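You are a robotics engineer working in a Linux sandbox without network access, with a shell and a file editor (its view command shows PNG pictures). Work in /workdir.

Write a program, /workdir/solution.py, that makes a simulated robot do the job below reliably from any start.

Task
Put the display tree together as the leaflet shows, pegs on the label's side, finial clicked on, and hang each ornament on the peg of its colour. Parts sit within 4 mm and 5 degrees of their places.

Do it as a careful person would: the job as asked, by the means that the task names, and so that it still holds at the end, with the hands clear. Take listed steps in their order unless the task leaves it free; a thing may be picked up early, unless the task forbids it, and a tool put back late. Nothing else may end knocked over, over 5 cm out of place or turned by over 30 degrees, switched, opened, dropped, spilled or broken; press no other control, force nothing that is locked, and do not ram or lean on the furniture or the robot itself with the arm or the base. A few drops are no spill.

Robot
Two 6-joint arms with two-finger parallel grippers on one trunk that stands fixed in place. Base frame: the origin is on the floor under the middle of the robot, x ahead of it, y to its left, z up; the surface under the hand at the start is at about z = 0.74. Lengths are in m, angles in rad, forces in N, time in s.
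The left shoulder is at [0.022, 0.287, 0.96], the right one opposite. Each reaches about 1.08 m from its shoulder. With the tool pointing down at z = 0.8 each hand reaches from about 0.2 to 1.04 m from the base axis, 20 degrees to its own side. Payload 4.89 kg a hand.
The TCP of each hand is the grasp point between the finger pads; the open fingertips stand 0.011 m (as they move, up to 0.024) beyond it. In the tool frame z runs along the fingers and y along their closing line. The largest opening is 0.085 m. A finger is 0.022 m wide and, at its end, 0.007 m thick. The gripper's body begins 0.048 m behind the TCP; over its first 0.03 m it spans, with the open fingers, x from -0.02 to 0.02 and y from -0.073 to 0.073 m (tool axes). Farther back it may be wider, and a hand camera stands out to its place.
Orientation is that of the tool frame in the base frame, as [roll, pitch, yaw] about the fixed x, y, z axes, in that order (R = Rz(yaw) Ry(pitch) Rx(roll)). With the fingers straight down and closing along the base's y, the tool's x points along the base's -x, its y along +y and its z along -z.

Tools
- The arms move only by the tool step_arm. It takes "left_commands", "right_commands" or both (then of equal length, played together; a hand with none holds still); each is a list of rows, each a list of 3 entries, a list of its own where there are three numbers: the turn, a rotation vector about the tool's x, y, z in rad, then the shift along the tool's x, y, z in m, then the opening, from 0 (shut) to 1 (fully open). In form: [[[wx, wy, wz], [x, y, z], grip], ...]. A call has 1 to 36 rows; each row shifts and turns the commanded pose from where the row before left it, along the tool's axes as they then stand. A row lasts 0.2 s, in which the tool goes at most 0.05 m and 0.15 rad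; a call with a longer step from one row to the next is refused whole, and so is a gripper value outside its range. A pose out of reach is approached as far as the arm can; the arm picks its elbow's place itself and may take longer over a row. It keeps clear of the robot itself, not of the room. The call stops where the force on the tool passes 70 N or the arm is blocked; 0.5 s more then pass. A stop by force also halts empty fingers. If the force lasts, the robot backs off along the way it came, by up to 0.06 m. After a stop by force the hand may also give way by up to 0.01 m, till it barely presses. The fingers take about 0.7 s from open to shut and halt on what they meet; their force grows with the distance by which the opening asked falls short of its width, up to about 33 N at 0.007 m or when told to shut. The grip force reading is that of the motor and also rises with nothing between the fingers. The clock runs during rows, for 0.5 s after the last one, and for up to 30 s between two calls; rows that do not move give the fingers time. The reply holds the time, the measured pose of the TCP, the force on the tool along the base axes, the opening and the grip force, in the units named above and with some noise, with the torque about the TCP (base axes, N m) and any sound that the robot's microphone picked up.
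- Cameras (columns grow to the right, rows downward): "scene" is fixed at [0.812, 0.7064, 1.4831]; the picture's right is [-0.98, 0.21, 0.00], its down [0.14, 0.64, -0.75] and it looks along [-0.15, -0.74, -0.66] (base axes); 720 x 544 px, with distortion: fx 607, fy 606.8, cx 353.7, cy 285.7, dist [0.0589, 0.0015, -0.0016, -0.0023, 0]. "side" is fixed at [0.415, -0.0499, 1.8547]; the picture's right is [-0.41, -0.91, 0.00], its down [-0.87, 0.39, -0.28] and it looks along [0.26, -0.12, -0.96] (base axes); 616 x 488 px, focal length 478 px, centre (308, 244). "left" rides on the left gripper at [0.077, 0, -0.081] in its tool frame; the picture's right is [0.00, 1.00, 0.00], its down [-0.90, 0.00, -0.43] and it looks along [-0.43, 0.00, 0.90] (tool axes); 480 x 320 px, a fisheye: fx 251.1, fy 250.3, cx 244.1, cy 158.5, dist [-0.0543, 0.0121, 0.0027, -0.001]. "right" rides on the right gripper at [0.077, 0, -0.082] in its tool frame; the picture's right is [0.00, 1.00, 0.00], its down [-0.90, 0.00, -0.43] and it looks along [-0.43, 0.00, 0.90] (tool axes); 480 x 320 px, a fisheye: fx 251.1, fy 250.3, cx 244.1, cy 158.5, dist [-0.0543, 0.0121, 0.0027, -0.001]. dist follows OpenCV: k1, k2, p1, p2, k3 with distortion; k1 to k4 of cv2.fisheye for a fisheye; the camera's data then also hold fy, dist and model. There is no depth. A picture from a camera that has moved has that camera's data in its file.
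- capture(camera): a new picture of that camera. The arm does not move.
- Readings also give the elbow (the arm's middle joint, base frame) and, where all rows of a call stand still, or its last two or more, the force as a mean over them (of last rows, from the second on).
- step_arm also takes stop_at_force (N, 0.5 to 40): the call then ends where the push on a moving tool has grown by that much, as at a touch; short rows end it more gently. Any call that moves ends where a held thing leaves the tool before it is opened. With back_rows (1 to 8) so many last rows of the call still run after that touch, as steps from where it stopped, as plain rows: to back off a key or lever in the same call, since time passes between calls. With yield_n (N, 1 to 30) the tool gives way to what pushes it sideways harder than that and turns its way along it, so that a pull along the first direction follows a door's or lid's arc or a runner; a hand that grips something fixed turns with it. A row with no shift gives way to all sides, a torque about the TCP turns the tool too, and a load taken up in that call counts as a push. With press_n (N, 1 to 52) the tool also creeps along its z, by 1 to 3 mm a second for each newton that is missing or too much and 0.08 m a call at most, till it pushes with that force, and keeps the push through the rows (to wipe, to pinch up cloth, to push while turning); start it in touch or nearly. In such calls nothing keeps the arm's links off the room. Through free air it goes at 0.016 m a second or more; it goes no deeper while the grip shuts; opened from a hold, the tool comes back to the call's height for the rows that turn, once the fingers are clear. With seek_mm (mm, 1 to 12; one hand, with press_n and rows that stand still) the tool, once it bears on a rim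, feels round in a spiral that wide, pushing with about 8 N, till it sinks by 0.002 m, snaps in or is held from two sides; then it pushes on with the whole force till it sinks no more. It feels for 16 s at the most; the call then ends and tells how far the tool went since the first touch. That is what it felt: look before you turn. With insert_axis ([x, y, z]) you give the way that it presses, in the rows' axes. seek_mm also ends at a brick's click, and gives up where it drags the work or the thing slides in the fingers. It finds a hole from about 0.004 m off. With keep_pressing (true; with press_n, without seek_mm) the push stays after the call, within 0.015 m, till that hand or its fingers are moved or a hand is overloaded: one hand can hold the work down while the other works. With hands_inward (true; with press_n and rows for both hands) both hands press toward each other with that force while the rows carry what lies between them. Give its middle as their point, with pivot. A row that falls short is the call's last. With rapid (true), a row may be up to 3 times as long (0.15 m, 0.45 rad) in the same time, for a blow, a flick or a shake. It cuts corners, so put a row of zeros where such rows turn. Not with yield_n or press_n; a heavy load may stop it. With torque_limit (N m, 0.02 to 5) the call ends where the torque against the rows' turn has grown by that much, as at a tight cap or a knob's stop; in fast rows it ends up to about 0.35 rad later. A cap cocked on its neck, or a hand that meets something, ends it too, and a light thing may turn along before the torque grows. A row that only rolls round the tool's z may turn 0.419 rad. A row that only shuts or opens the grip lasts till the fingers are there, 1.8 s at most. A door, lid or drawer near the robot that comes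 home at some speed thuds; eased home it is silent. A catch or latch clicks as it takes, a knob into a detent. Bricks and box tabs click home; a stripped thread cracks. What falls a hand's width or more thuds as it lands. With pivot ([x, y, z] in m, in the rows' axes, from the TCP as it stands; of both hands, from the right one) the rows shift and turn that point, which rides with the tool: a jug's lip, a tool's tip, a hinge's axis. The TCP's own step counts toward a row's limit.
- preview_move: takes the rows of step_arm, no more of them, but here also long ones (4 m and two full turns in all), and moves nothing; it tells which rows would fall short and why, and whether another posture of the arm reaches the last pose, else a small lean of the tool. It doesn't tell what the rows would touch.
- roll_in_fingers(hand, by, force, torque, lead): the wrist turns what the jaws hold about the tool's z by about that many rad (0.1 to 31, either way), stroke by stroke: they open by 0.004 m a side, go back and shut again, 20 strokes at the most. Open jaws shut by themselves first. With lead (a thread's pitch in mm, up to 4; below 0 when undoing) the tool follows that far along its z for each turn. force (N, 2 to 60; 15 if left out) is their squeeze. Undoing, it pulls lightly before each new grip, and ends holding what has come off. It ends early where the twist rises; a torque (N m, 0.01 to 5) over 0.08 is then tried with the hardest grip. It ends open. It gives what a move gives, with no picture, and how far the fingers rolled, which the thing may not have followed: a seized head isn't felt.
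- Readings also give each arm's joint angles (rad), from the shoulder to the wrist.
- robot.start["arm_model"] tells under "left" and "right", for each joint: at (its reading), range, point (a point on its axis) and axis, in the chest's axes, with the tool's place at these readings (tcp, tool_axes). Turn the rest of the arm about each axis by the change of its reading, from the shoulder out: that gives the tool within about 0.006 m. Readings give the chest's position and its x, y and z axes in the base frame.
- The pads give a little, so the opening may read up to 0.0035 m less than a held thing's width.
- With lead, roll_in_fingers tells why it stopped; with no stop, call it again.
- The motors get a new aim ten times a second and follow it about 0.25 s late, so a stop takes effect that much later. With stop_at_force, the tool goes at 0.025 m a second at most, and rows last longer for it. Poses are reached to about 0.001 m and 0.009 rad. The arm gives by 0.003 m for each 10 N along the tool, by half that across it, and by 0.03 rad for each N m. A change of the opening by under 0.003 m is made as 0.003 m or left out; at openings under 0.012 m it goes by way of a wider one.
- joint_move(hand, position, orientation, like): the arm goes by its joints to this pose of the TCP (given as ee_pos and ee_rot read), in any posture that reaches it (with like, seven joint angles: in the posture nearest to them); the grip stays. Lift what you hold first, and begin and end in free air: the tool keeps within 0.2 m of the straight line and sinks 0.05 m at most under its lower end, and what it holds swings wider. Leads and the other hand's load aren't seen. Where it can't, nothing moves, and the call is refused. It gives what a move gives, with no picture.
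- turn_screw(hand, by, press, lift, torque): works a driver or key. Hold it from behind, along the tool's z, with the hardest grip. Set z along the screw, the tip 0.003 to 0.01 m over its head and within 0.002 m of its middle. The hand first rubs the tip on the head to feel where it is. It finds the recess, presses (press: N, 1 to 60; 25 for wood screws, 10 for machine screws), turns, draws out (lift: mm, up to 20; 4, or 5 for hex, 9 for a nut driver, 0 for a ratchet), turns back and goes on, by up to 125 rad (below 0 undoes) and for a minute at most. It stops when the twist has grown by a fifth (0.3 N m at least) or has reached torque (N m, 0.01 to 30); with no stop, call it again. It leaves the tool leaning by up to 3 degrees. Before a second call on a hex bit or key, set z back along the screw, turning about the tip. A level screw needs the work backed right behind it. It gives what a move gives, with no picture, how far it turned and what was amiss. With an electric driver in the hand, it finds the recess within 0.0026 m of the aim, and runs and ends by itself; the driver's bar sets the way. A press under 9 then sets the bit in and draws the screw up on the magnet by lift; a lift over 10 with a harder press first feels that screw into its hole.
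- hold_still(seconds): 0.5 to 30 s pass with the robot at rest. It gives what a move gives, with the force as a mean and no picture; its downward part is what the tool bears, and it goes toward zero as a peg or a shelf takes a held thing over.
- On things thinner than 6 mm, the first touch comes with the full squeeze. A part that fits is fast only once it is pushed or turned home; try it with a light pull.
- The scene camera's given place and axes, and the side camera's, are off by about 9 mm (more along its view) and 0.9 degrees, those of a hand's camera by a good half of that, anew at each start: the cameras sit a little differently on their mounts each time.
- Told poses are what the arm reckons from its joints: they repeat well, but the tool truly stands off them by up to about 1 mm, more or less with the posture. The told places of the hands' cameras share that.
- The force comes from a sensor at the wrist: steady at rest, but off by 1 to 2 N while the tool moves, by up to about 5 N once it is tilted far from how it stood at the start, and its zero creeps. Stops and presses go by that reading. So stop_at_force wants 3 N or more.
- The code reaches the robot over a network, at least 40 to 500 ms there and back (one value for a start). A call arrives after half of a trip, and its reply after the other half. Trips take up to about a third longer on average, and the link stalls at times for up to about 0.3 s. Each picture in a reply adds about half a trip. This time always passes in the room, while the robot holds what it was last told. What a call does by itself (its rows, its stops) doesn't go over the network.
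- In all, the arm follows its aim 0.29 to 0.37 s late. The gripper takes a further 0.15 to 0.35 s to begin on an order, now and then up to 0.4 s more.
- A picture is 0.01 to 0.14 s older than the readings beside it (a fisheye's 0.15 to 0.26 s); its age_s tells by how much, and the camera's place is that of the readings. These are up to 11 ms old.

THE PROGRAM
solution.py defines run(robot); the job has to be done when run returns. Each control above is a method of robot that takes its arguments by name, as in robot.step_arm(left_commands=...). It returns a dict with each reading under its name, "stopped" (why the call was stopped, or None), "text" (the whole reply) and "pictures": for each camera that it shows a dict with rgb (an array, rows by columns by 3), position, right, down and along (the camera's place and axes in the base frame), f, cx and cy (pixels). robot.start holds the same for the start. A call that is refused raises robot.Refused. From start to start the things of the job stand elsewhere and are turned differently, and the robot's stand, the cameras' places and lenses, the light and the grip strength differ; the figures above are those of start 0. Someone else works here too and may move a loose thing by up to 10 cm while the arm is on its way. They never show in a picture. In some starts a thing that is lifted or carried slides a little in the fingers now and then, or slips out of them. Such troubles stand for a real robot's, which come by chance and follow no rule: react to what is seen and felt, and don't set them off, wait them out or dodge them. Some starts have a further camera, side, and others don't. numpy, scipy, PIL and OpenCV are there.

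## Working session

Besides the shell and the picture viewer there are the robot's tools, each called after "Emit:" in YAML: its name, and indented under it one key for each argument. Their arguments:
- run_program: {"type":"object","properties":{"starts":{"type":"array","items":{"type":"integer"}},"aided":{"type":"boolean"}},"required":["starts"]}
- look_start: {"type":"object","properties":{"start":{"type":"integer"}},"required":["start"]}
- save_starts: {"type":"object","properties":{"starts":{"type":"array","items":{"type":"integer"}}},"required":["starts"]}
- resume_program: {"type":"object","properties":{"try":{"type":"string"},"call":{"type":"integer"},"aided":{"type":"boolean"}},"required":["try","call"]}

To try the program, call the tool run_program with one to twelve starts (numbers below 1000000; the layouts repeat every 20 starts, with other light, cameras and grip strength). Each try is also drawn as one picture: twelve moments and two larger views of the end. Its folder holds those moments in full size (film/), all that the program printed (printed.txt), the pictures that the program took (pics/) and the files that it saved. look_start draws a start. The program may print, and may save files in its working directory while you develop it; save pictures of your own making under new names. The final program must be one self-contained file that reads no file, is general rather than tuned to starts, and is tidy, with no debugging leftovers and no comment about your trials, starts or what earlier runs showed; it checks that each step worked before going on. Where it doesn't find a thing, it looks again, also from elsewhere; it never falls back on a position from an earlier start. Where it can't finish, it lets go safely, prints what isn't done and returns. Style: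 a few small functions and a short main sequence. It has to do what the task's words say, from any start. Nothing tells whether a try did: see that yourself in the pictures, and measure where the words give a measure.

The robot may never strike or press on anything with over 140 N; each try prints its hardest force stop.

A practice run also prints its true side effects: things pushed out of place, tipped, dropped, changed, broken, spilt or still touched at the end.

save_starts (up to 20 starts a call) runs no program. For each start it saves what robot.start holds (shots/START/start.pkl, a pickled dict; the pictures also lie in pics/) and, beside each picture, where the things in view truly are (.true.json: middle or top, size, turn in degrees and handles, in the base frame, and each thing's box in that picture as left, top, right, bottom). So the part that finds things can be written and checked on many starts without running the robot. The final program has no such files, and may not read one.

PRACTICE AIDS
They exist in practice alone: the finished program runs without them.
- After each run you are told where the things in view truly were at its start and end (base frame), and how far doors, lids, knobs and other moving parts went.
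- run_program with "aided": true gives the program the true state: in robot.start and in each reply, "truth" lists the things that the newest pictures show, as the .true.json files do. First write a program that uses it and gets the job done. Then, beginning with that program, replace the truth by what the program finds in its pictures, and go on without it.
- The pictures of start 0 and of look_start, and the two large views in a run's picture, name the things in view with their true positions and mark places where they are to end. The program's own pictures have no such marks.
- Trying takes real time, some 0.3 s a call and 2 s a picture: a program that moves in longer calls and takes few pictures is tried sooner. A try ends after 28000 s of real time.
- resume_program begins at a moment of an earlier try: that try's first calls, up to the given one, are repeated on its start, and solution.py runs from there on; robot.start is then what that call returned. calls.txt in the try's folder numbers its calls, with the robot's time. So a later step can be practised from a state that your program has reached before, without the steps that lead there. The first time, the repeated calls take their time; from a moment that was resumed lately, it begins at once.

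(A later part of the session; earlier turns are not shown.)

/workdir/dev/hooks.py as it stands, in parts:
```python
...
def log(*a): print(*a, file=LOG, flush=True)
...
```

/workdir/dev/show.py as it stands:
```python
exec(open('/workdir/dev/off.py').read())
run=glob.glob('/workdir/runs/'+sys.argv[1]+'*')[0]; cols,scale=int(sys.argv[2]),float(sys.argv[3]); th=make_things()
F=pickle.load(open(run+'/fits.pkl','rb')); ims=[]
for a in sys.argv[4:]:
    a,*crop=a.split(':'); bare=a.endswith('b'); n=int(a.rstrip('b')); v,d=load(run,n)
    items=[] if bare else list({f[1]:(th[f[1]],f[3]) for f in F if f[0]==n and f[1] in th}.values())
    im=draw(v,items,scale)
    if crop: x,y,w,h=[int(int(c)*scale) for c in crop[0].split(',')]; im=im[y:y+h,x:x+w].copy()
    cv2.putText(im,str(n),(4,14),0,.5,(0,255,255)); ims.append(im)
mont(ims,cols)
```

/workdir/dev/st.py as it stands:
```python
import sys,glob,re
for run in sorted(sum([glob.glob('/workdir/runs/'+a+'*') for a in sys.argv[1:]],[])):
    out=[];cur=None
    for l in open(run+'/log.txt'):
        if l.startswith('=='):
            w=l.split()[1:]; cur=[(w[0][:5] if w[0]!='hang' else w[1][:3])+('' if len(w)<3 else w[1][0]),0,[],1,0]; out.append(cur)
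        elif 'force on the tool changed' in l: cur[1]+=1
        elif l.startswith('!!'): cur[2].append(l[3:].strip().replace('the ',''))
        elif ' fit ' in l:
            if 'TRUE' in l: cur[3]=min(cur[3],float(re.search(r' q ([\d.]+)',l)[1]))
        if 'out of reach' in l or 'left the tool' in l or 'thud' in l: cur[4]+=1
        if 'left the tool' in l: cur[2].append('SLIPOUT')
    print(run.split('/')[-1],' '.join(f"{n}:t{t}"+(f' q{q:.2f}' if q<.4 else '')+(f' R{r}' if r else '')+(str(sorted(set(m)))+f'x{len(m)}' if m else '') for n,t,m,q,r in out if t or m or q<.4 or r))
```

Emit:
run_program:
  starts: [25,30,31,32,33,34,35,36,37,38,39]
  aided: true

```text
start 25: the program ran to its end; ended at 1008 s after 384 calls; force stops 0; side effects: none; picture: runs/023_start25/film.png
truly, at the start (base frame, m): tree foot middle [0.935, -0.055, 0.755], turned -97.0 degrees; stepped mast middle [0.805, 0.188, 0.755], turned -89.0 degrees; red ornament middle [0.663, -0.415, 0.749], turned -90.0 degrees; orange ornament middle [0.752, -0.343, 0.749], turned 66.0 degrees; yellow ornament middle [0.663, -0.334, 0.749], turned -86.0 degrees; green ornament middle [0.858, -0.457, 0.744], turned -168.0 degrees; long peg arm middle [0.722, 0.159, 0.753], turned -89.0 degrees; blue ornament middle [0.663, -0.255, 0.749], turned -91.0 degrees; purple ornament middle [0.663, -0.494, 0.749], turned -86.0 degrees; pink ornament middle [0.852, -0.278, 0.748], turned 118.0 degrees; short peg arm middle [0.648, 0.158, 0.753], turned -89.0 degrees; gold finial middle [0.775, -0.124, 0.756], turned -179.0 degrees; ornament tray middle [0.715, -0.375, 0.744], turned -90.0 degrees; stick tray middle [0.726, 0.159, 0.744], turned -89.0 degrees
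truly, at the end (base frame, m): tree foot middle [0.771, -0.094, 0.755], turned 3.0 degrees; stepped mast middle [0.771, -0.095, 0.86], turned -87.0 degrees; red ornament middle [0.644, -0.131, 0.834], turned 5.0 degrees; orange ornament middle [0.73, -0.126, 0.834], turned 9.0 degrees; yellow ornament middle [0.816, -0.121, 0.834], turned 10.0 degrees; green ornament middle [0.901, -0.114, 0.833], turned 6.0 degrees; long peg arm middle [0.772, -0.111, 0.861], turned 3.0 degrees; blue ornament middle [0.686, -0.128, 0.923], turned -3.0 degrees; purple ornament middle [0.772, -0.122, 0.923], turned 4.0 degrees; pink ornament middle [0.858, -0.118, 0.923], turned 4.0 degrees; short peg arm middle [0.772, -0.11, 0.951], turned 3.0 degrees; gold finial middle [0.771, -0.095, 0.976], turned -179.0 degrees
Trying again: the right hand did not get through
The tree is done.

start 30: the program ran to its end; ended at 1059 s after 362 calls; force stops 0; side effects: none; picture: runs/023_start30/film.png
truly, at the start (base frame, m): tree foot middle [0.823, -0.149, 0.755], turned -89.0 degrees; stepped mast middle [0.717, 0.149, 0.755], turned -89.0 degrees; red ornament middle [0.569, -0.474, 0.749], turned -90.0 degrees; orange ornament middle [0.671, -0.372, 0.749], turned -127.0 degrees; yellow ornament middle [0.569, -0.394, 0.749], turned -86.0 degrees; green ornament middle [0.797, -0.496, 0.744], turned 149.0 degrees; long peg arm middle [0.635, 0.119, 0.753], turned -89.0 degrees; blue ornament middle [0.57, -0.315, 0.749], turned -91.0 degrees; purple ornament middle [0.569, -0.554, 0.749], turned -87.0 degrees; pink ornament middle [0.652, -0.528, 0.749], turned -2.0 degrees; short peg arm middle [0.561, 0.117, 0.753], turned -89.0 degrees; gold finial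 middle [0.825, -0.011, 0.756], turned -38.0 degrees; stick tray middle [0.638, 0.119, 0.744], turned -89.0 degrees; ornament tray middle [0.622, -0.435, 0.744], turned -90.0 degrees; yellow fabric paint middle [0.66, 0.35, 0.779], turned -60.0 degrees; pink fabric paint middle [0.66, 0.415, 0.779], turned -75.0 degrees
truly, at the end (base frame, m): tree foot middle [0.757, -0.139, 0.755], turned 2.0 degrees; stepped mast middle [0.757, -0.139, 0.86], turned -179.0 degrees; red ornament middle [0.628, -0.168, 0.834], turned 11.0 degrees; orange ornament middle [0.714, -0.167, 0.834], turned 8.0 degrees; yellow ornament middle [0.8, -0.165, 0.834], turned 1.0 degrees; green ornament middle [0.886, -0.163, 0.834], turned 8.0 degrees; long peg arm middle [0.757, -0.154, 0.861], turned 1.0 degrees; blue ornament middle [0.671, -0.17, 0.923], turned -12.0 degrees; purple ornament middle [0.757, -0.165, 0.923], turned 2.0 degrees; pink ornament middle [0.843, -0.163, 0.923], turned 2.0 degrees; short peg arm middle [0.757, -0.154, 0.951], turned 1.0 degrees; gold finial middle [0.757, -0.139, 0.975], turned -38.0 degrees; fabric paint caddy middle [0.575, 0.42, 0.753], turned -90.0 degrees
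Trying again: the red is no longer there
Trying again: the right hand did not get through
The tree is done.

start 31: the program ran to its end; ended at 878 s after 320 calls; force stops 0; side effects: none; picture: runs/023_start31/film.png
truly, at the start (base frame, m): tree foot middle [0.788, -0.038, 0.755], turned 3.0 degrees; stepped mast middle [0.732, 0.239, 0.755], turned -89.0 degrees; red ornament middle [0.624, -0.388, 0.749], turned -75.0 degrees; orange ornament middle [0.704, -0.313, 0.749], turned -167.0 degrees; yellow ornament middle [0.603, -0.31, 0.749], turned -71.0 degrees; green ornament middle [0.721, -0.207, 0.75], turned -58.0 degrees; long peg arm middle [0.649, 0.209, 0.753], turned -89.0 degrees; blue ornament middle [0.583, -0.234, 0.749], turned -76.0 degrees; purple ornament middle [0.645, -0.465, 0.749], turned -71.0 degrees; pink ornament middle [0.739, -0.449, 0.749], turned -62.0 degrees; short peg arm middle [0.575, 0.208, 0.753], turned -89.0 degrees; gold finial middle [0.723, 0.066, 0.761], turned -17.0 degrees; ornament tray middle [0.665, -0.336, 0.744], turned -75.0 degrees; stick tray middle [0.652, 0.209, 0.744], turned -89.0 degrees
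truly, at the end (base frame, m): tree foot middle [0.741, -0.047, 0.755], turned 3.0 degrees; stepped mast middle [0.74, -0.048, 0.86], turned -177.0 degrees; red ornament middle [0.612, -0.081, 0.833], turned 15.0 degrees; orange ornament middle [0.698, -0.076, 0.834], turned 12.0 degrees; yellow ornament middle [0.784, -0.073, 0.834], turned 3.0 degrees; green ornament middle [0.87, -0.07, 0.834], turned 2.0 degrees; long peg arm middle [0.741, -0.064, 0.861], turned 3.0 degrees; blue ornament middle [0.655, -0.08, 0.923], turned -6.0 degrees; purple ornament middle [0.741, -0.075, 0.923], turned 2.0 degrees; pink ornament middle [0.827, -0.071, 0.923], turned 6.0 degrees; short peg arm middle [0.741, -0.063, 0.951], turned 3.0 degrees; gold finial middle [0.74, -0.048, 0.975], turned -17.0 degrees; fabric paint caddy middle [0.575, 0.52, 0.753], turned -90.0 degrees
The tree is done.

start 32: the program ran to its end; ended at 962 s after 340 calls; force stops 0; side effects: none; picture: runs/023_start32/film.png
truly, at the start (base frame, m): tree foot middle [0.733, -0.077, 0.755], turned 179.0 degrees; stepped mast middle [0.661, 0.232, 0.755], turned -94.0 degrees; red ornament middle [0.492, -0.382, 0.749], turned -96.0 degrees; orange ornament middle [0.593, -0.352, 0.749], turned -99.0 degrees; yellow ornament middle [0.5, -0.301, 0.749], turned -92.0 degrees; green ornament middle [0.618, -0.253, 0.749], turned 143.0 degrees; long peg arm middle [0.576, 0.209, 0.753], turned -93.0 degrees; blue ornament middle [0.508, -0.223, 0.749], turned -97.0 degrees; purple ornament middle [0.485, -0.461, 0.749], turned -92.0 degrees; pink ornament middle [0.709, -0.406, 0.744], turned -163.0 degrees; short peg arm middle [0.502, 0.213, 0.753], turned -93.0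 degrees; gold finial middle [0.716, -0.186, 0.756], turned -90.0 degrees; ornament tray middle [0.548, -0.347, 0.744], turned -96.0 degrees; stick tray middle [0.58, 0.209, 0.744], turned -93.0 degrees; leaflet middle [0.962, -0.346, 0.873], turned -85.0 degrees; yellow fabric paint middle [0.56, 0.45, 0.779], turned -60.0 degrees
truly, at the end (base frame, m): tree foot middle [0.654, -0.052, 0.755], turned -3.0 degrees; stepped mast middle [0.654, -0.052, 0.86], turned -93.0 degrees; red ornament middle [0.524, -0.072, 0.834], turned 8.0 degrees; orange ornament middle [0.609, -0.077, 0.834], turned -3.0 degrees; yellow ornament middle [0.695, -0.082, 0.834], turned -1.0 degrees; green ornament middle [0.781, -0.086, 0.834], turned -5.0 degrees; long peg arm middle [0.653, -0.067, 0.861], turned -3.0 degrees; blue ornament middle [0.567, -0.074, 0.923], turned -4.0 degrees; purple ornament middle [0.653, -0.079, 0.923], turned 4.0 degrees; pink ornament middle [0.738, -0.083, 0.923], turned -18.0 degrees; short peg arm middle [0.653, -0.067, 0.951], turned -3.0 degrees; gold finial middle [0.654, -0.052, 0.975], turned -90.0 degrees; yellow fabric paint middle [0.56, 0.45, 0.779], turned -60.0 degrees; fabric paint caddy middle [0.475, 0.52, 0.753], turned -90.0 degrees; pink fabric paint middle [0.56, 0.515, 0.779], turned -75.0 degrees; ornament tray middle [0.549, -0.347, 0.744], turned -96.0 degrees
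The tree is done.

start 33: the program ran to its end; ended at 1177 s after 405 calls; force stops 0; side effects: none; picture: runs/023_start33/film.png
truly, at the start (base frame, m): tree foot middle [0.823, -0.094, 0.755], turned -8.0 degrees; stepped mast middle [0.785, 0.199, 0.755], turned -88.0 degrees; red ornament middle [0.67, -0.449, 0.749], turned -90.0 degrees; orange ornament middle [0.782, -0.412, 0.749], turned 14.0 degrees; yellow ornament middle [0.67, -0.369, 0.749], turned -86.0 degrees; green ornament middle [0.808, -0.316, 0.75], turned -123.0 degrees; long peg arm middle [0.703, 0.167, 0.753], turned -87.0 degrees; blue ornament middle [0.67, -0.29, 0.749], turned -91.0 degrees; purple ornament middle [0.67, -0.529, 0.749], turned -86.0 degrees; pink ornament middle [0.791, -0.502, 0.749], turned -99.0 degrees; short peg arm middle [0.629, 0.163, 0.753], turned -87.0 degrees; gold finial middle [0.859, 0.015, 0.756], turned 89.0 degrees; stick tray middle [0.707, 0.167, 0.744], turned -87.0 degrees; ornament tray middle [0.722, -0.409, 0.744], turned -90.0 degrees; yellow fabric paint middle [0.71, 0.4, 0.779], turned -60.0 degrees
truly, at the end (base frame, m): tree foot middle [0.719, -0.086, 0.755], turned 3.0 degrees; stepped mast middle [0.718, -0.086, 0.86], turned -177.0 degrees; red ornament middle [0.591, -0.119, 0.834], turned 15.0 degrees; orange ornament middle [0.677, -0.114, 0.834], turned 9.0 degrees; yellow ornament middle [0.763, -0.109, 0.834], turned 10.0 degrees; green ornament middle [0.848, -0.107, 0.834], turned 3.0 degrees; long peg arm middle [0.719, -0.101, 0.861], turned 3.0 degrees; blue ornament middle [0.634, -0.119, 0.923], turned -7.0 degrees; purple ornament middle [0.72, -0.114, 0.923], turned 9.0 degrees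; pink ornament middle [0.806, -0.109, 0.923], turned 5.0 degrees; short peg arm middle [0.719, -0.102, 0.951], turned 3.0 degrees; gold finial middle [0.718, -0.086, 0.975], turned -17.0 degrees
Trying again: the right hand did not get through
Trying again: the right hand did not get through
Trying again: the finial meets nothing
Trying again: the finial is no longer there
The tree is done.

start 34: the program ran to its end; ended at 1109 s after 379 calls; force stops 0; side effects: none; picture: runs/023_start34/film.png
truly, at the start (base frame, m): tree foot middle [0.735, -0.054, 0.755], turned 178.0 degrees; stepped mast middle [0.7, 0.254, 0.755], turned -90.0 degrees; red ornament middle [0.563, -0.365, 0.749], turned -90.0 degrees; orange ornament middle [0.667, -0.459, 0.75], turned -151.0 degrees; yellow ornament middle [0.563, -0.284, 0.749], turned -86.0 degrees; green ornament middle [0.688, -0.198, 0.75], turned -79.0 degrees; long peg arm middle [0.616, 0.225, 0.753], turned -90.0 degrees; blue ornament middle [0.563, -0.205, 0.749], turned -91.0 degrees; purple ornament middle [0.563, -0.444, 0.749], turned -86.0 degrees; pink ornament middle [0.758, -0.31, 0.744], turned 1.0 degrees; short peg arm middle [0.542, 0.225, 0.753], turned -90.0 degrees; gold finial middle [0.772, 0.067, 0.756], turned 133.0 degrees; ornament tray middle [0.615, -0.325, 0.744], turned -90.0 degrees; stick tray middle [0.62, 0.225, 0.744], turned -90.0 degrees; leaflet middle [1.014, -0.29, 0.873], turned -104.0 degrees
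truly, at the end (base frame, m): tree foot middle [0.672, -0.026, 0.755], turned 0.0 degrees; stepped mast middle [0.672, -0.026, 0.86], turned -90.0 degrees; red ornament middle [0.543, -0.051, 0.834], turned 10.0 degrees; orange ornament middle [0.629, -0.053, 0.834], turned 7.0 degrees; yellow ornament middle [0.715, -0.055, 0.834], turned 6.0 degrees; green ornament middle [0.801, -0.053, 0.834], turned -4.0 degrees; long peg arm middle [0.672, -0.041, 0.861], turned 0.0 degrees; blue ornament middle [0.586, -0.052, 0.923], turned -7.0 degrees; purple ornament middle [0.672, -0.052, 0.923], turned 2.0 degrees; pink ornament middle [0.758, -0.054, 0.923], turned 2.0 degrees; short peg arm middle [0.672, -0.042, 0.951], turned 0.0 degrees; gold finial middle [0.672, -0.026, 0.975], turned 135.0 degrees; fabric paint caddy middle [0.525, 0.52, 0.753], turned -90.0 degrees; yellow fabric paint middle [0.61, 0.45, 0.779], turned -60.0 degrees; pink fabric paint middle [0.61, 0.515, 0.779], turned -75.0 degrees
Trying again: the finial is no longer there
The tree is done.

start 35: the program ran to its end; ended at 1075 s after 333 calls; force stops 0; side effects: none; picture: runs/023_start35/film.png
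truly, at the start (base frame, m): tree foot middle [0.824, -0.051, 0.755], turned -90.0 degrees; stepped mast middle [0.75, 0.253, 0.755], turned -90.0 degrees; red ornament middle [0.582, -0.382, 0.749], turned -95.0 degrees; orange ornament middle [0.704, -0.355, 0.749], turned 126.0 degrees; yellow ornament middle [0.59, -0.302, 0.749], turned -91.0 degrees; green ornament middle [0.699, -0.249, 0.749], turned -139.0 degrees; long peg arm middle [0.666, 0.225, 0.753], turned -90.0 degrees; blue ornament middle [0.597, -0.223, 0.749], turned -96.0 degrees; purple ornament middle [0.575, -0.461, 0.749], turned -92.0 degrees; pink ornament middle [0.7, -0.455, 0.749], turned 75.0 degrees; short peg arm middle [0.593, 0.225, 0.753], turned -90.0 degrees; gold finial middle [0.725, 0.046, 0.756], turned 9.0 degrees; ornament tray middle [0.638, -0.347, 0.744], turned -95.0 degrees; stick tray middle [0.67, 0.225, 0.744], turned -90.0 degrees
truly, at the end (base frame, m): tree foot middle [0.759, -0.031, 0.755], turned 1.0 degrees; stepped mast middle [0.758, -0.032, 0.86], turned -179.0 degrees; red ornament middle [0.63, -0.059, 0.834], turned 6.0 degrees; orange ornament middle [0.716, -0.059, 0.834], turned 11.0 degrees; yellow ornament middle [0.802, -0.059, 0.834], turned 1.0 degrees; green ornament middle [0.888, -0.057, 0.834], turned 1.0 degrees; long peg arm middle [0.759, -0.047, 0.861], turned 1.0 degrees; blue ornament middle [0.673, -0.063, 0.923], turned -7.0 degrees; purple ornament middle [0.759, -0.057, 0.923], turned 1.0 degrees; pink ornament middle [0.845, -0.058, 0.923], turned 2.0 degrees; short peg arm middle [0.759, -0.048, 0.951], turned 1.0 degrees; gold finial middle [0.758, -0.032, 0.975], turned 9.0 degrees; fabric paint caddy middle [0.575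, 0.52, 0.753], turned -90.0 degrees
Trying again: the green is no longer there
The tree is done.

start 36: the program ran to its end; ended at 119 s after 63 calls; force stops 0; side effects: none; picture: runs/023_start36/film.png
truly, at the start (base frame, m): tree foot middle [0.936, -0.048, 0.755], turned -30.0 degrees; stepped mast middle [0.85, 0.253, 0.755], turned -90.0 degrees; red ornament middle [0.693, -0.378, 0.749], turned -93.0 degrees; orange ornament middle [0.792, -0.343, 0.749], turned -96.0 degrees; yellow ornament middle [0.697, -0.297, 0.749], turned -89.0 degrees; green ornament middle [0.82, -0.244, 0.749], turned 46.0 degrees; long peg arm middle [0.767, 0.225, 0.753], turned -90.0 degrees; blue ornament middle [0.701, -0.218, 0.749], turned -94.0 degrees; purple ornament middle [0.689, -0.457, 0.749], turned -89.0 degrees; pink ornament middle [0.777, -0.46, 0.749], turned -81.0 degrees; short peg arm middle [0.693, 0.225, 0.753], turned -90.0 degrees; gold finial middle [0.85, 0.095, 0.761], turned 90.0 degrees; stick tray middle [0.77, 0.225, 0.744], turned -90.0 degrees; ornament tray middle [0.747, -0.34, 0.744], turned -93.0 degrees; yellow fabric paint middle [0.76, 0.45, 0.779], turned -60.0 degrees; pink fabric paint middle [0.76, 0.515, 0.779], turned -75.0 degrees
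truly, at the end (base frame, m): tree foot middle [0.936, -0.048, 0.755], turned -30.0 degrees; stepped mast middle [0.85, 0.253, 0.755], turned -90.0 degrees; red ornament middle [0.693, -0.378, 0.749], turned -93.0 degrees; orange ornament middle [0.792, -0.343, 0.749], turned -96.0 degrees; yellow ornament middle [0.697, -0.297, 0.749], turned -89.0 degrees; green ornament middle [0.82, -0.244, 0.749], turned 46.0 degrees; long peg arm middle [0.767, 0.225, 0.753], turned -90.0 degrees; blue ornament middle [0.701, -0.218, 0.749], turned -94.0 degrees; purple ornament middle [0.689, -0.457, 0.749], turned -89.0 degrees; pink ornament middle [0.777, -0.46, 0.749], turned -81.0 degrees; short peg arm middle [0.693, 0.225, 0.753], turned -90.0 degrees; gold finial middle [0.85, 0.095, 0.761], turned 90.0 degrees
Trying again: the left hand did not get through
Trying again: the left hand did not get through
Trying again: the left hand did not get through
Trying again: the left hand did not get through
Trying again: the left hand did not get through
Trying again: the left hand did not get through
Not on the tree: mast, long arm, short arm, green, yellow, orange, red, pink, purple, blue, finial

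start 37: the program ran to its end; ended at 977 s after 329 calls; force stops 0; side effects: none; picture: runs/023_start37/film.png
truly, at the start (base frame, m): tree foot middle [0.765, -0.048, 0.755], turned -88.0 degrees; stepped mast middle [0.7, 0.253, 0.755], turned -90.0 degrees; red ornament middle [0.541, -0.381, 0.749], turned -84.0 degrees; orange ornament middle [0.64, -0.35, 0.749], turned 37.0 degrees; yellow ornament middle [0.533, -0.301, 0.749], turned -80.0 degrees; green ornament middle [0.768, -0.3, 0.744], turned -97.0 degrees; long peg arm middle [0.617, 0.225, 0.753], turned -90.0 degrees; blue ornament middle [0.524, -0.222, 0.749], turned -85.0 degrees; purple ornament middle [0.55, -0.46, 0.749], turned -80.0 degrees; pink ornament middle [0.632, -0.46, 0.749], turned 164.0 degrees; short peg arm middle [0.543, 0.225, 0.753], turned -90.0 degrees; gold finial middle [0.7, 0.095, 0.761], turned 90.0 degrees; stick tray middle [0.62, 0.225, 0.744], turned -90.0 degrees; ornament tray middle [0.589, -0.336, 0.744], turned -84.0 degrees; yellow fabric paint middle [0.61, 0.45, 0.779], turned -60.0 degrees
truly, at the end (base frame, m): tree foot middle [0.658, -0.028, 0.755], turned 3.0 degrees; stepped mast middle [0.658, -0.028, 0.86], turned -177.0 degrees; red ornament middle [0.53, -0.062, 0.834], turned 15.0 degrees; orange ornament middle [0.616, -0.057, 0.834], turned 3.0 degrees; yellow ornament middle [0.702, -0.053, 0.834], turned 9.0 degrees; green ornament middle [0.788, -0.05, 0.834], turned 3.0 degrees; long peg arm middle [0.658, -0.043, 0.861], turned 3.0 degrees; blue ornament middle [0.573, -0.061, 0.923], turned -6.0 degrees; purple ornament middle [0.66, -0.054, 0.923], turned 11.0 degrees; pink ornament middle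 [0.745, -0.051, 0.923], turned 7.0 degrees; short peg arm middle [0.659, -0.044, 0.951], turned 3.0 degrees; gold finial middle [0.658, -0.029, 0.975], turned 90.0 degrees; fabric paint caddy middle [0.525, 0.52, 0.753], turned -90.0 degrees; yellow fabric paint middle [0.61, 0.45, 0.779], turned -60.0 degrees; pink fabric paint middle [0.61, 0.515, 0.779], turned -75.0 degrees; ornament tray middle [0.589, -0.336, 0.744], turned -84.0 degrees
The tree is done.

start 38: the program ran to its end; ended at 858 s after 300 calls; force stops 0; side effects: none; picture: runs/023_start38/film.png
truly, at the start (base frame, m): tree foot middle [0.865, -0.1, 0.755], turned -90.0 degrees; stepped mast middle [0.782, 0.195, 0.755], turned -92.0 degrees; red ornament middle [0.65, -0.45, 0.749], turned -89.0 degrees; orange ornament middle [0.865, -0.446, 0.744], turned -152.0 degrees; yellow ornament middle [0.65, -0.37, 0.749], turned -86.0 degrees; green ornament middle [0.862, -0.317, 0.744], turned -164.0 degrees; long peg arm middle [0.698, 0.17, 0.753], turned -92.0 degrees; blue ornament middle [0.649, -0.29, 0.749], turned -91.0 degrees; purple ornament middle [0.651, -0.53, 0.749], turned -86.0 degrees; pink ornament middle [0.748, -0.49, 0.749], turned -93.0 degrees; short peg arm middle [0.624, 0.172, 0.753], turned -92.0 degrees; gold finial middle [0.777, 0.037, 0.761], turned 88.0 degrees; stick tray middle [0.701, 0.17, 0.744], turned -92.0 degrees; ornament tray middle [0.702, -0.41, 0.744], turned -89.0 degrees; yellow fabric paint middle [0.71, 0.4, 0.779], turned -60.0 degrees; pink fabric paint middle [0.71, 0.465, 0.779], turned -75.0 degrees
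truly, at the end (base frame, m): tree foot middle [0.767, -0.087, 0.755], turned 0.0 degrees; stepped mast middle [0.767, -0.087, 0.86], turned -180.0 degrees; red ornament middle [0.638, -0.116, 0.834], turned 9.0 degrees; orange ornament middle [0.724, -0.115, 0.834], turned 1.0 degrees; yellow ornament middle [0.81, -0.114, 0.834], turned 13.0 degrees; green ornament middle [0.896, -0.114, 0.833], turned -1.0 degrees; long peg arm middle [0.767, -0.103, 0.861], turned 0.0 degrees; blue ornament middle [0.681, -0.117, 0.923], turned -11.0 degrees; purple ornament middle [0.767, -0.114, 0.923], turned 4.0 degrees; pink ornament middle [0.853, -0.115, 0.923], turned 8.0 degrees; short peg arm middle [0.767, -0.103, 0.951], turned 0.0 degrees; gold finial middle [0.767, -0.088, 0.975], turned 73.0 degrees
The tree is done.

start 39: the program ran to its end; ended at 173 s after 92 calls; force stops 0; side effects: none; picture: runs/023_start39/film.png
truly, at the start (base frame, m): tree foot middle [0.943, -0.044, 0.755], turned -67.0 degrees; stepped mast middle [0.8, 0.204, 0.755], turned -90.0 degrees; red ornament middle [0.668, -0.408, 0.749], turned -87.0 degrees; orange ornament middle [0.851, -0.321, 0.748], turned 125.0 degrees; yellow ornament middle [0.664, -0.327, 0.749], turned -83.0 degrees; green ornament middle [0.749, -0.315, 0.749], turned 18.0 degrees; long peg arm middle [0.716, 0.175, 0.753], turned -90.0 degrees; blue ornament middle [0.66, -0.248, 0.749], turned -89.0 degrees; purple ornament middle [0.672, -0.487, 0.749], turned -84.0 degrees; pink ornament middle [0.851, -0.457, 0.749], turned 107.0 degrees; short peg arm middle [0.642, 0.175, 0.753], turned -90.0 degrees; gold finial middle [0.775, -0.057, 0.756], turned 154.0 degrees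; ornament tray middle [0.718, -0.365, 0.744], turned -87.0 degrees; stick tray middle [0.72, 0.175, 0.744], turned -90.0 degrees; yellow fabric paint middle [0.71, 0.4, 0.779], turned -60.0 degrees
truly, at the end (base frame, m): tree foot middle [0.943, -0.044, 0.755], turned -67.0 degrees; stepped mast middle [0.8, 0.204, 0.755], turned -90.0 degrees; red ornament middle [0.668, -0.408, 0.749], turned -87.0 degrees; orange ornament middle [0.851, -0.321, 0.748], turned 125.0 degrees; yellow ornament middle [0.664, -0.327, 0.749], turned -83.0 degrees; green ornament middle [0.749, -0.315, 0.749], turned 18.0 degrees; long peg arm middle [0.716, 0.175, 0.753], turned -90.0 degrees; blue ornament middle [0.66, -0.248, 0.749], turned -89.0 degrees; purple ornament middle [0.672, -0.487, 0.749], turned -84.0 degrees; pink ornament middle [0.851, -0.457, 0.749], turned 107.0 degrees; short peg arm middle [0.642, 0.175, 0.753], turned -90.0 degrees; gold finial middle [0.775, -0.057, 0.756], turned 154.0 degrees
Trying again: the pink is not to be seen
Trying again: the pink is not to be seen
Trying again: the pink is not to be seen
Trying again: the pink is not to be seen
Trying again: the pink is not to be seen
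Trying again: the pink is not to be seen
Not on the tree: mast, long arm, short arm, green, yellow, orange, red, pink, purple, blue, finial
```

```bash
cd /workdir; cat > dev/ctx.sh <<'E'
#!/bin/bash
# ctx.sh RUN pattern before after [max matches]
grep -v '^ *spot' /workdir/runs/$1/log.txt | sed -e 's/stopped in row [0-9]* ([a-z]* hand): the force on the tool changed.*/TOUCH/' -e 's/^ *//' -e 's/\.0\b//g' -e 's/ z \[.*//' -e 's/[a-z]* hand out of reach, approached as far as the arm can/OOR/' | grep -m${5:-1} -B$3 -A$4 "$2" | cut -c1-${W:-200}; echo
E
chmod +x dev/ctx.sh; python3 dev/st.py 023 | sed 's/ \(clear\|stand\|mountl\|mounts\):t1\( q0...\)\?//g; s/ click:t2//'; dev/ctx.sh 023_start36 '!!' 6 2; head -30 runs/023_start39/log.txt | sed 's/^ *//; s/ moved.*) q/ q/' | cut -c1-170
```

```text
023_start25 stand:t3 move_:t0 R2 gre:t1 q0.35 R2['SLIPOUT', 'right hand did not get through']x2 ora:t0 q0.33 pur:t1
023_start30 red:t0 q0.01['red is no longer there']x1 pur:t2 R1['SLIPOUT', 'right hand did not get through']x2
023_start31 pin:t1 pur:t1
023_start32
023_start33 stand:t4 gre:t1 red:t0 q0.36 pin:t0 R1['SLIPOUT', 'right hand did not get through']x2 pur:t2 q0.31 R1['SLIPOUT', 'right hand did not get through']x2 click:t3 q0.01['finial is no longer there', 'finial meets nothing']x2
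== clear_finial finial
== stand_mast mast
48 l [831.7 -46.7 1050.4|179.9 14.9 -180] off (-0.2 0.4 -0.4|0.1 0.1 0.1) F [1, 1.6, -1.4] w 85.3 roll 23
fit v7 foot [936.8 -47.3 767.9|150.1 -0.1 0.1] moved (-0.3 0 -2.1|0.1 -0.1 0.1) q 0.77 TRUE [0.936, -0.048, 0.755] yaw -30 tilt 0
51 l [870.5 -2.8 1049.2|149.2 11.5 179.4] off (-108.8 -78.9 -85.5|-14.1 3.5 -57.6) F [1.8, 0.7, -0.6] w 85.3 roll -12 OOR: row 8 (row 8: joint 3 at its end (1 is at the shoulder); short by 0.005 m and
52 l [908.7 39.9 993.5|119.4 13.3 -180] off (-53.1 -40.7 -42.7|-7.2 1.7 -28.5) F [1.7, 0.8, -0.7] w 85.3 roll -47 OOR: row 5 (row 5: joint 3 at its end (1 is at the shoulder); short by 0.02 m and 0.12
!! the left hand did not get through
54 l [908.6 39.8 994|119.4 13.4 179.9] off  F [1, 0.9, -1.2] w 85.3 roll -47
56 l [908.6 39.8 994|119.4 13.4 179.9] off  F [1.2, 1, -1.1] w 85.3 roll -47

== survey
4 l [380.2 419.3 1130.1|-179.9 -0.1 180.0] off (-0.2 -0.7 -0.1|-0.0 0.1 -0.1) F [-0.4, -0.3, -0.3] w 85.3 roll -25
7 r [739.7 -319.7 1050.1|-179.9 0.0 -180.0] off (0.3 0.3 -0.1|0.0 -0.0 -0.1) F [-0.6, -0.6, 0.4] w 85.3 roll -3
10 r [549.8 -320.2 1049.5|-179.9 0.0 -180.0] off (0.2 -0.2 0.5|0.0 -0.0 -0.1) F [-0.2, -0.8, 0.1] w 85.3 roll -4
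spot v1 ornament tray [717.5 -362.5 749.0|-88.0 0.0 0.0] s 0.26
spot v2 ornament tray [715.0 -367.5 749.0|-88.0 0.0 0.0] s 0.22
fit v1 ornament tray [717.4 -361.2 748.0|-87.4 -0.1 -0.1] q 0.64 
spot v1 leaflet [1012.5 -387.5 740.0|-98.0 0.0 0.0] s 0.20
spot v2 leaflet [1015.0 -390.0 740.0|-96.0 0.0 0.0] s 0.17
fit v1 leaflet [1012.5 -385.4 740.3|-96.6 0.1 -0.0] q 0.93 
spot v1 green [752.5 -325.0 752.0|110.0 0.0 0.0] s 0.61
spot v2 green [752.5 -325.0 752.0|110.0 0.0 0.0] s 0.52
fit v1 green [752.4 -325.7 751.9|108.2 -0.0 0.0] q 0.96 
spot v1 yellow [655.0 -330.0 752.0|10.0 0.0 0.0] s 0.59
spot v2 yellow [655.0 -330.0 752.0|10.0 0.0 0.0] s 0.49
fit v1 yellow [654.5 -329.0 752.3|6.6 -0.0 -0.0] q 0.96 
spot v1 orange [857.5 -317.5 752.0|-140.0 0.0 0.0] s 0.46
spot v2 orange [857.5 -317.5 752.0|-140.0 0.0 0.0] s 0.36
fit v1 orange [857.4 -317.0 751.8|-142.4 -0.0 -0.0] q 0.83 
spot v1 red [657.5 -407.5 752.0|0.0 0.0 0.0] s 0.60
spot v2 red [660.0 -410.0 752.0|0.0 0.0 0.0] s 0.50
fit v1 red [657.9 -408.4 752.8|0.8 -0.0 -0.0] q 0.99 
spot v1 pink [657.5 -407.5 752.0|0.0 0.0 0.0] s 0.53
spot v2 pink [660.0 -410.0 752.0|10.0 0.0 0.0] s 0.42
fit v1 pink [657.9 -408.4 752.8|0.8 -0.0 -0.0] q 0.99 
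18 r [740.2 -320.0 1049.4|-179.9 0.0 -180.0] off (-0.2 -0.0 0.6|0.0 -0.0 -0.1) F [-0.6, -0.3, 0.0] w 85.3 roll -3
spot v3 pink [657.5 -410.0 752.0|10.0 0.0 0.0] s 0.51
fit v3 pink [658.1 -408.7 752.2|9.5 -0.0 -0.0] q 0.78 TRUE [0.851, -0.457, 0.749] yaw 107.0 tilt 7 z [0.739, 0.758]
21 r [549.8 -320.3 1049.9|-179.9 0.0 -180.0] off (0.2 -0.3 0.1|0.0 -0.0 -0.1) F [-0.1, 0.0, 0.2] w 85.3 roll -4
spot v4 pink [657.5 -410.0 752.0|10.0 0.0 0.0] s 0.48Traceback (most recent call last):
  File "/workdir/dev/st.py", line 10, in <module>
    if 'TRUE' in l: cur[3]=min(cur[3],float(re.search(r' q ([\d.]+)',l)[1]))
                                            ~~~~~~~~~~~~~~~~~~~~~~~~~~~^^^
TypeError: 'NoneType' object is not subscriptable
```

```bash
cd /workdir; sed -i "s/if 'TRUE' in l: cur\[3\]/if 'TRUE' in l and ' q -' not in l: cur[3]/" dev/st.py; python3 dev/st.py 023_start3[4-8] | sed 's/ \(clear\|stand\|mountl\|mounts\):t1\( q0...\)\?//g; s/ click:t2//'; W=260 dev/ctx.sh 023_start25 'left the tool' 4 9;  W=260 dev/ctx.sh 023_start30 'left the tool' 3 7; W=260 dev/ctx.sh 023_start33 'left the tool' 2 7 2
```

```text
023_start34['finial is no longer there']x1 move_:t0 R1 ora:t1 pin:t2 pur:t1 click:t3
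023_start35 gre:t0 q0.10['green is no longer there']x1 pur:t1
023_start36 stand:t0 R18['left hand did not get through']x6
023_start37 red:t0 q0.38 pin:t1 pur:t0 q0.30 click:t3
023_start38
348 r [865.3 -443.7 778.6|-167.2 -12.6 179.6] off (-0.8 2 0.2|-0.5 -0.2 0) F [-1.1, 0, 0.7] w 58.1 roll -22
fit v34 green [855.9 -447.9 748.5|-77 -0 -0.4] moved (-0 0.2 -0.4|0.3 0.1 0.2) q 0.74 TRUE [0.858, -0.457, 0.744] yaw -168 tilt 0
350 r [865.7 -443.2 764.6|-166.8 -12.2 -179.9] off (-0.9 2.4 -1.3|0.1 -0.2 -0.2) F [-0.5, -1.6, 3.7] w 58.8 roll -23
353 r [866.3 -444 766.5|-166.9 -12.2 -179.5] off  F [-1.4, -2, 7.9] w 48.3 roll -22
354 r [865.3 -443.6 801.9|-166.7 -12.5 179.9] off (-0.1 -0.3 2.7|-0.2 0.3 -0.1) F [-0.6, -0.1, -0.3] w 25.9 roll -23 stopped in row 3 (right hand): the held thing left the tool; the commanded pose is now the measured one
!! the right hand did not get through
356 r [865.3 -443.5 802.4|-166.7 -12.4 179.9] off  F [-0.6, -0.5, 0.2] w 0 roll -23
358 r [865.4 -443.5 802.6|-166.7 -12.4 179.9] off  F [-0.9, -0.3, 0.1] w 45.1 roll -23
360 r [871.5 -441.9 861.4|-166.7 -12.4 179.9] off (0.1 0.3 -0.2|0 -0.1 -0) F [-1, 0.4, 0.9] w 45.1 roll -22
362 r [870.7 -442.9 1023.3|-166.7 -12.2 179.9] off (-16.2 -14.5 26.7|1.3 12.2 -13.2) F [-0.8, 0.3, 0.6] w 45.1 roll -23 OOR: row 6 (row 6: joint 3 at its end (1 is at the shoulder); short by 0.027 m and 0 rad)
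363 r [853.6 -427.9 1050.2|-179.8 0 180] off (0.9 0.5 -0.2|-0 0 -0.2) F [-1.1, 0.6, 0] w 45.1 roll -10
fit v35 green [853.4 -450.8 752|-71.9 0 -0] moved (0.3 1.5 -0|-0 0 -1.9) q 0.80 TRUE [0.858, -0.461, 0.744] yaw -165 tilt 0
fit v35 orange [761.1 -345.3 752.2|158.6 -0 -0] moved (-0.1 -0.1 0.2|-0 -0 -1.4) q 0.72 TRUE [0.752, -0.343, 0.749] yaw 66 tilt 0
fit v35 pink [859.6 -272.3 752|-150.8 -0 -0] moved (-0.5 -0.6 -0|-0 -0 -0.8) q 0.66 TRUE [0.852, -0.278, 0.748] yaw 118 tilt 6

fit v75 purple [558.8 -554.2 752|4 -1.4 -0.6] moved (-0.2 0.4 -0.1|-0 0 0.3) q 0.79 TRUE [0.569, -0.554, 0.749] yaw -87 tilt 0
782 r [560.9 -545.5 767.6|-106.3 -12.1 -178.2] off (0.5 -0 -0.4|0.2 -0 -0.1) F [-1.7, -2.1, 2.3] w 58.3 roll -98
785 r [561.6 -545.9 770.6|-106.8 -12.3 -177.5] off  F [-3.1, -2.6, 9.8] w 48.7 roll -97
786 r [561.9 -545.6 806.9|-106.5 -12.2 -178.1] off (-1.2 -0 3.5|-0.5 -0.1 -0.3) F [-1.2, -1.6, 0.7] w 37.7 roll -98 stopped in row 4 (right hand): the held thing left the tool; the commanded pose is now the measured one
!! the right hand did not get through
788 r [562 -545.6 806.8|-106.5 -12.2 -178.1] off  F [-1, -1.9, 1.2] w 0 roll -98
791 r [562 -545.6 806.9|-106.5 -12.2 -178.1] off  F [-0.9, -1.8, 0.9] w 45.2 roll -98
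792 r [562.5 -538.9 866.8|-106.5 -12.2 -178.1] off (-0.1 0.3 -0.6|0 -0 0) F [-0.8, -1.1, 0.4] w 45.2 roll -97
798 r [560.4 -490.1 1049.9|-179.9 0.1 179.8] off (-0.2 -0.2 0.1|-0.2 -0.1 -0.1) F [-0.6, -1.3, 1.2] w 45.2 roll -23
fit v76 purple [557.1 -562.1 752.5|2.1 -0 -0] moved (-0.6 -0.4 0.5|-0 -0 2.1) q 0.94 TRUE [0.567, -0.562, 0.749] yaw -87 tilt 0
804 r [563.3 -550.2 827|-117.6 -24.2 179.9] off (0.1 0 -0.5|0 0.2 -0.3) F [-0.9, -2.1, 1.5] w 58 roll -80

733 r [792.2 -495.5 768.9|21.5 23.9 -180] off  F [-0.4, 1.4, 4] w 48 roll 149
735 r [791.9 -496.1 806.6|21.6 23.9 -179.9] off (0.5 0.4 2.3|0 -0 -0.1) F [0.5, 1.2, -1] w 48 roll 149
737 r [718.4 -278.8 837.6|37.8 22.8 -173.7] off (-81.3 -129.9 -71.6|12.3 -85.7 74.7) F [0.2, 1.3, -0.9] w 25.6 roll 148 stopped in row 9 (right hand): the held thing left the tool; the commanded pose is now the measured one
!! the right hand did not get through
739 r [718.4 -278.7 837.7|37.8 22.7 -173.6] off  F [0.2, 1.1, -0.7] w 0 roll 148
742 r [718.4 -278.7 837.7|37.8 22.7 -173.6] off  F [0.4, 1.3, -0.6] w 44.8 roll 148
743 r [729.8 -274.3 894.8|37.8 22.7 -173.6] off (0.3 0.1 0.2|0.1 0.1 -0) F [0.2, 1.4, -0.5] w 44.8 roll 148
751 r [706.1 -284.9 1050.4|-179.8 0.1 179.9] off (0.5 0 -0.4|-0.1 -0.1 -0.2) F [-0.1, 0.1, -0.3] w 44.8 roll -0
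fit v70 pink [732.4 -326.6 752.2|80 -0 -0] moved (1 -0.6 0.2|-0 -0 -0) q 0.98 TRUE [0.734, -0.318, 0.749] yaw -9 tilt 0
fit v70 blue [660.7 -289.1 752.9|0.5 -0 0] moved (0.6 0.2 0.9|0 -0 0.5) q 0.91 TRUE [0.67, -0.29, 0.749] yaw -91 tilt 0
--
826 r [663.7 -519.7 769.7|-106.5 -12.2 -178.4] off (0.2 -0.7 -1.9|0.2 -0.1 0.1) F [0.3, 0.5, -0.2] w 58.4 roll -91
829 r [664.1 -520.4 772.1|-106.7 -12.5 -177.9] off  F [-1.6, 0.6, 6.2] w 47.6 roll -91
830 r [663.1 -520.2 808.5|-106.5 -12.6 -178.5] off (-0.7 1.1 3.5|-0.6 0.1 -0.2) F [-0.1, 0.7, -0.8] w 16 roll -91 stopped in row 3 (right hand): the held thing left the tool; the commanded pose is now the measured one
!! the right hand did not get through
832 r [663.1 -520.3 808.7|-106.6 -12.6 -178.6] off  F [0.7, 0.7, -1.2] w 0 roll -91
835 r [663.1 -520.3 808.7|-106.6 -12.6 -178.6] off  F [0.8, 0.9, -1.2] w 44.8 roll -91
837 r [664.6 -513.2 867.7|-106.6 -12.6 -178.6] off (-0.6 -0.2 -0.1|-0.1 0 0.1) F [0.2, 0.9, -1.1] w 44.8 roll -90
842 r [661.1 -464.1 1049.7|-180 -0.1 179.9] off (-0.1 -0 0.3|-0.1 0.1 -0) F [-0.4, 0.5, 0.2] w 44.8 roll -17
fit v80 purple [666.7 -533.5 752.4|9.4 -0 -0] moved (0.8 0.5 0.4|-0 -0 -0.6) q 0.90 TRUE [0.675, -0.533, 0.749] yaw -81 tilt 0
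849 r [666.9 -524.6 827.3|-90.8 -12 -179.8] off (0.4 -0.1 0.3|0.1 0 0.2) F [-0.2, 0.2, -0.9] w 57.6 roll -107
```

```bash
cd /workdir; for s in 31 34 35 37; do grep -B1 'force on the tool changed' runs/023_start$s/log.txt | grep ' r \[' | grep changed | cut -c1-130; done; dev/ctx.sh 023_start33 '!! the finial meets' 12 24 | cut -c1-190
```

```text
  606 r [655.6 -339.9 773.8|60.2 -12.3 179.8] off (0.9 -0.3 -6.7|-0.2 0.0 -0.2) F [0.7, -0.3, 1.2] w 48.5 roll 110 stopped in row 
  689 r [646.0 -456.3 767.1|48.8 36.4 -180.0] off (-0.5 0.3 -2.3|0.2 0.0 0.2) F [-0.3, -0.9, 2.9] w 58.3 roll 132 stopped in row 6
  577 r [637.1 -296.0 768.8|-60.1 23.8 179.9] off (-1.8 0.2 -5.9|-0.0 0.1 0.1) F [0.0, -0.2, 1.2] w 48.0 roll -131 stopped in row 
  811 r [757.9 -320.3 763.9|-19.0 -0.1 -179.5] off (0.9 0.3 -1.7|-0.1 -0.2 -0.0) F [-0.2, 0.4, 1.1] w 58.2 roll -164 stopped in ro
  832 r [613.6 -317.7 772.4|70.0 0.2 179.9] off (1.0 0.1 -6.3|-0.1 0.1 0.0) F [0.1, 0.5, 0.7] w 48.3 roll 107 stopped in row 10 (r
  914 r [563.5 -438.2 766.7|32.7 23.7 180.0] off (1.0 0.2 -1.2|-0.3 0.1 0.0) F [-0.3, 0.4, 1.3] w 58.2 roll 140 stopped in row 6 (
  855 r [576.4 -455.0 767.2|28.2 23.8 180.0] off (0.9 -0.0 -0.8|0.0 0.1 0.1) F [0.3, -0.8, 1.3] w 58.4 roll 142 stopped in row 6 (
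  677 r [590.1 -339.4 768.9|-59.6 11.9 -179.9] off (-1.4 0.6 -5.6|0.0 -0.1 -0.4) F [0.4, 0.1, 1.3] w 48.0 roll -131 stopped in row
1029 l [773.7 59.8 773|-90.3 -45 -179.8] off (-0.9 1.2 0.4|-0 -0 0.2) F [-0.9, -2, -1.2] w 38.4 roll 96
1032 l [773.7 59.8 773.2|-90.3 -45 -179.8] off  F [-0.5, -1.9, -0.5] w 28.4 roll 96
1034 l [773.7 59.7 813.2|-90.3 -45 -179.8] off (-0.7 1.2 0.4|-0 -0 0.2) F [-0.7, -2, -0.6] w 28.4 roll 96
1037 l [717.2 -34 1011.4|-90.3 -45 -179.8] off (-0.5 1.1 -0.2|-0 -0 0.2) F [-1.2, -1.6, -0.5] w 28 roll 107
fit v100 finial [717.2 -45.6 1000.8|-0.2 -0.1 -0] moved (0 0.1 -0|0 -0 0) q 0.07 TRUE [0.717, -0.042, 1.001] yaw 28 tilt 3
fit v100 finial [717.5 -48.1 981.4|-0.2 -0.2 16.5] moved (0.3 -2.5 -19.4|16.5 -0 0) q 0.39 TRUE [0.717, -0.042, 1.001] yaw 28 tilt 3
fit v100 finial [717.6 -48.1 981.5|-0.1 -0.1 16.5] moved (0.1 0.1 0.1|-0 0 0) q 0.40 TRUE [0.717, -0.042, 1.001] yaw 28 tilt 3
fit v100 short arm [718.6 -87.8 959|3.1 0.2 0.9] moved (0.2 -1.6 0.4|0.6 0.3 -0.3) q 0.85 TRUE [0.719, -0.102, 0.951] yaw 3 tilt 3
1040 l [717.5 -65.2 1020.9|-89.7 -61.5 179.6] off (-0.5 0.7 -0.4|-0.1 -0.1 -0.2) F [-0.8, -2.1, -1.9] w 28 roll 113
1042 l [717.5 -65.1 1021|-89.7 -61.4 179.6] off (-0.2 0.7 -0.7|-0.1 -0.1 -0.2) F [-0.9, -2.2, -2] w 28 roll 113
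1043 l [717.6 -66 1020.9|-89.7 -61.4 179.6] off (0.1 0.6 0.2|-0.1 -0.1 -0.2) F [-0.7, -2.3, -1.6] w 28 roll 113
1047 l [718.5 -66.3 995.9|-89.7 -61.4 179.6] off (0.9 -0.3 0.1|-0.1 -0.1 -0.2) F [-1.5, -2.3, -1.1] w 28 roll 113
!! the finial meets nothing
1048 l [718.5 -66.3 995.9|-89.7 -61.4 179.6] off  F [-1.6, -2.2, -1.4] w 28 roll 113
1052 l [774.7 69.4 802.9|-90 -61.4 -180] off (0.9 -0.2 0.4|-0 -0.1 -0.1) F [-1, -2.1, -1] w 28 roll 91
1056 l [774.7 70.1 781.9|-90 -61.4 -180] off (0.6 -0.2 -0.2|-0 -0.1 -0.1) F [-1.1, -2.4, -1] w 28 roll 91
1059 l [774.7 70.1 782|-90 -61.4 -180] off  F [-1.3, -2.1, -0.8] w 44.8 roll 91
1060 l [774.6 122.8 810.1|-90 -61.5 180] off (0.2 -0.2 0|-0.1 -0 -0.1) F [-0.9, -1.7, -1.1] w 44.8 roll 82
1062 l [774.5 122.7 810.1|-90 -61.5 180] off  F [-0.8, -1.9, -1.2] w 44.8 roll 82
1064 l [773.8 149.4 854.2|-90.1 -61.4 180] off (-0.1 0.6 -0.1|-0.2 -0.1 -0) F [-1.6, -2.4, -1.4] w 44.8 roll 77
1071 l [775.1 48.7 1050.9|179.8 0 -180] off (-0 0.6 -0.9|0 0 0.2) F [-0.4, 0.2, 0.2] w 44.8 roll 18
fit v101 finial [775 51.3 759.2|0 -0 -0] moved (-0.1 0.7 0.2|-0 -0 0) q 0.90 TRUE [0.776, 0.052, 0.761] yaw 27 tilt 0
1078 l [774.7 62.8 830.7|-90.3 -45.1 -179.8] off (0 0.3 -0.3|-0 0.1 0.2) F [-1.1, -1.8, -0.8] w 37.6 roll 96
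fit v102 finial [776.3 50.8 762.3|0 -0 -0] moved (1.3 -0.5 3.1|-0 -0 0) q 0.99 TRUE [0.776, 0.052, 0.761] yaw 27 tilt 0
1082 l [775.7 62.6 789.2|-90.3 -45.1 -179.9] off (0 0.6 -0.8|-0.1 0.1 0.2) F [-1.1, -2.2, -0.4] w 37.6 roll 96
fit v103 finial [776.3 50.8 762.3|0 -0 -0] moved (0 0 0|0 -0 0) q 0.01 TRUE [0.794, 0.107, 0.761] yaw 29 tilt 0
!! the finial is no longer there
1084 l [775.7 62.6 789.3|-90.3 -45.1 -179.8] off  F [-1.1, -2.4, -0.3] w 37.6 roll 96
1087 l [775.7 62.6 789.3|-90.3 -45.1 -179.8] off  F [-1.2, -2.5, -0.2] w 44.8 roll 96
1089 l [775.8 83.7 839.9|-90.3 -45.1 -179.9] off (-0.2 0.5 -0.3|-0.1 0.1 0.2) F [-0.9, -1.1, -0.6] w 44.8 roll 93
1095 l [775.7 51.8 1050.4|179.9 0 179.9] off (0.6 1 -0.4|-0.1 -0 0.1) F [-1, 0.3, 0.2] w 44.8 roll 17
fit v104 finial [792.6 106.3 759.1|-0 -0 0] moved (1.3 0.5 0.1|0 -0 -0) q 0.84 TRUE [0.794, 0.107, 0.761] yaw 29 tilt 0
1104 l [784.4 115.2 830.2|-45.1 -44.7 -179.9] off (-0.7 -0.5 -0.4|0 -0.3 0) F [-1.9, 0.4, 1] w 37.6 roll 149
fit v105 finial [794.6 105.8 763.2|-0 -0.1 0] moved (2 -0.4 4.2|-0 -0 0) q 0.98 TRUE [0.794, 0.107, 0.761] yaw 29 tilt 0
1108 l [785.7 114.2 789.4|-45.1 -44.7 -179.9] off (-0.7 0.4 -0.5|-0 -0.3 0) F [-2.6, 0.9, 0.4] w 37.6 roll 149
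fit v106 finial [794.4 105.8 763.1|-0 -0.1 0] moved (-0.1 -0 -0.1|-0 0 -0) q 1.00 TRUE [0.794, 0.107, 0.761] yaw 29 tilt 0
1111 l [785.9 114.4 774.2|-45.1 -44.7 -179.9] off (-0.7 -0 -0.4|-0 -0.3 0) F [-2.5, -0.2, 0.6] w 37.6 roll 149
```

```bash
cd /workdir; grep -h 'fit v.* finial' runs/02[23]*/log.txt | awk '$6>900 || $7>900' | sed 's/.*moved//; s/ z \[.*//' | awk '{print $0}' | grep -v 'tilt [4-9][0-9]' | cut -c1-100 | head -50 | awk '{printf "%s %s %s %s %s q%s | ", $1,$2,$3,$4,$5,$7} NR%2==0{print ""}'; python3 dev/show.py 023_start33 3 2.5 100:160,100,170,170 100b:160,100,170,170 107:160,100,170,170
```

```text
(1.1 -4.4 -21.0|-18.0 -0.0 0.0) q0.51 | (-0.0 0.1 0.0|0.0 0.0 -0.0) q0.65 | 
(-0.0 0.3 0.6|0.0 0.0 -0.0) q0.67 | (0.3 -2.5 -19.4|16.5 -0.0 0.0) q0.39 | 
(0.1 0.1 0.1|-0.0 0.0 0.0) q0.40 | 
```

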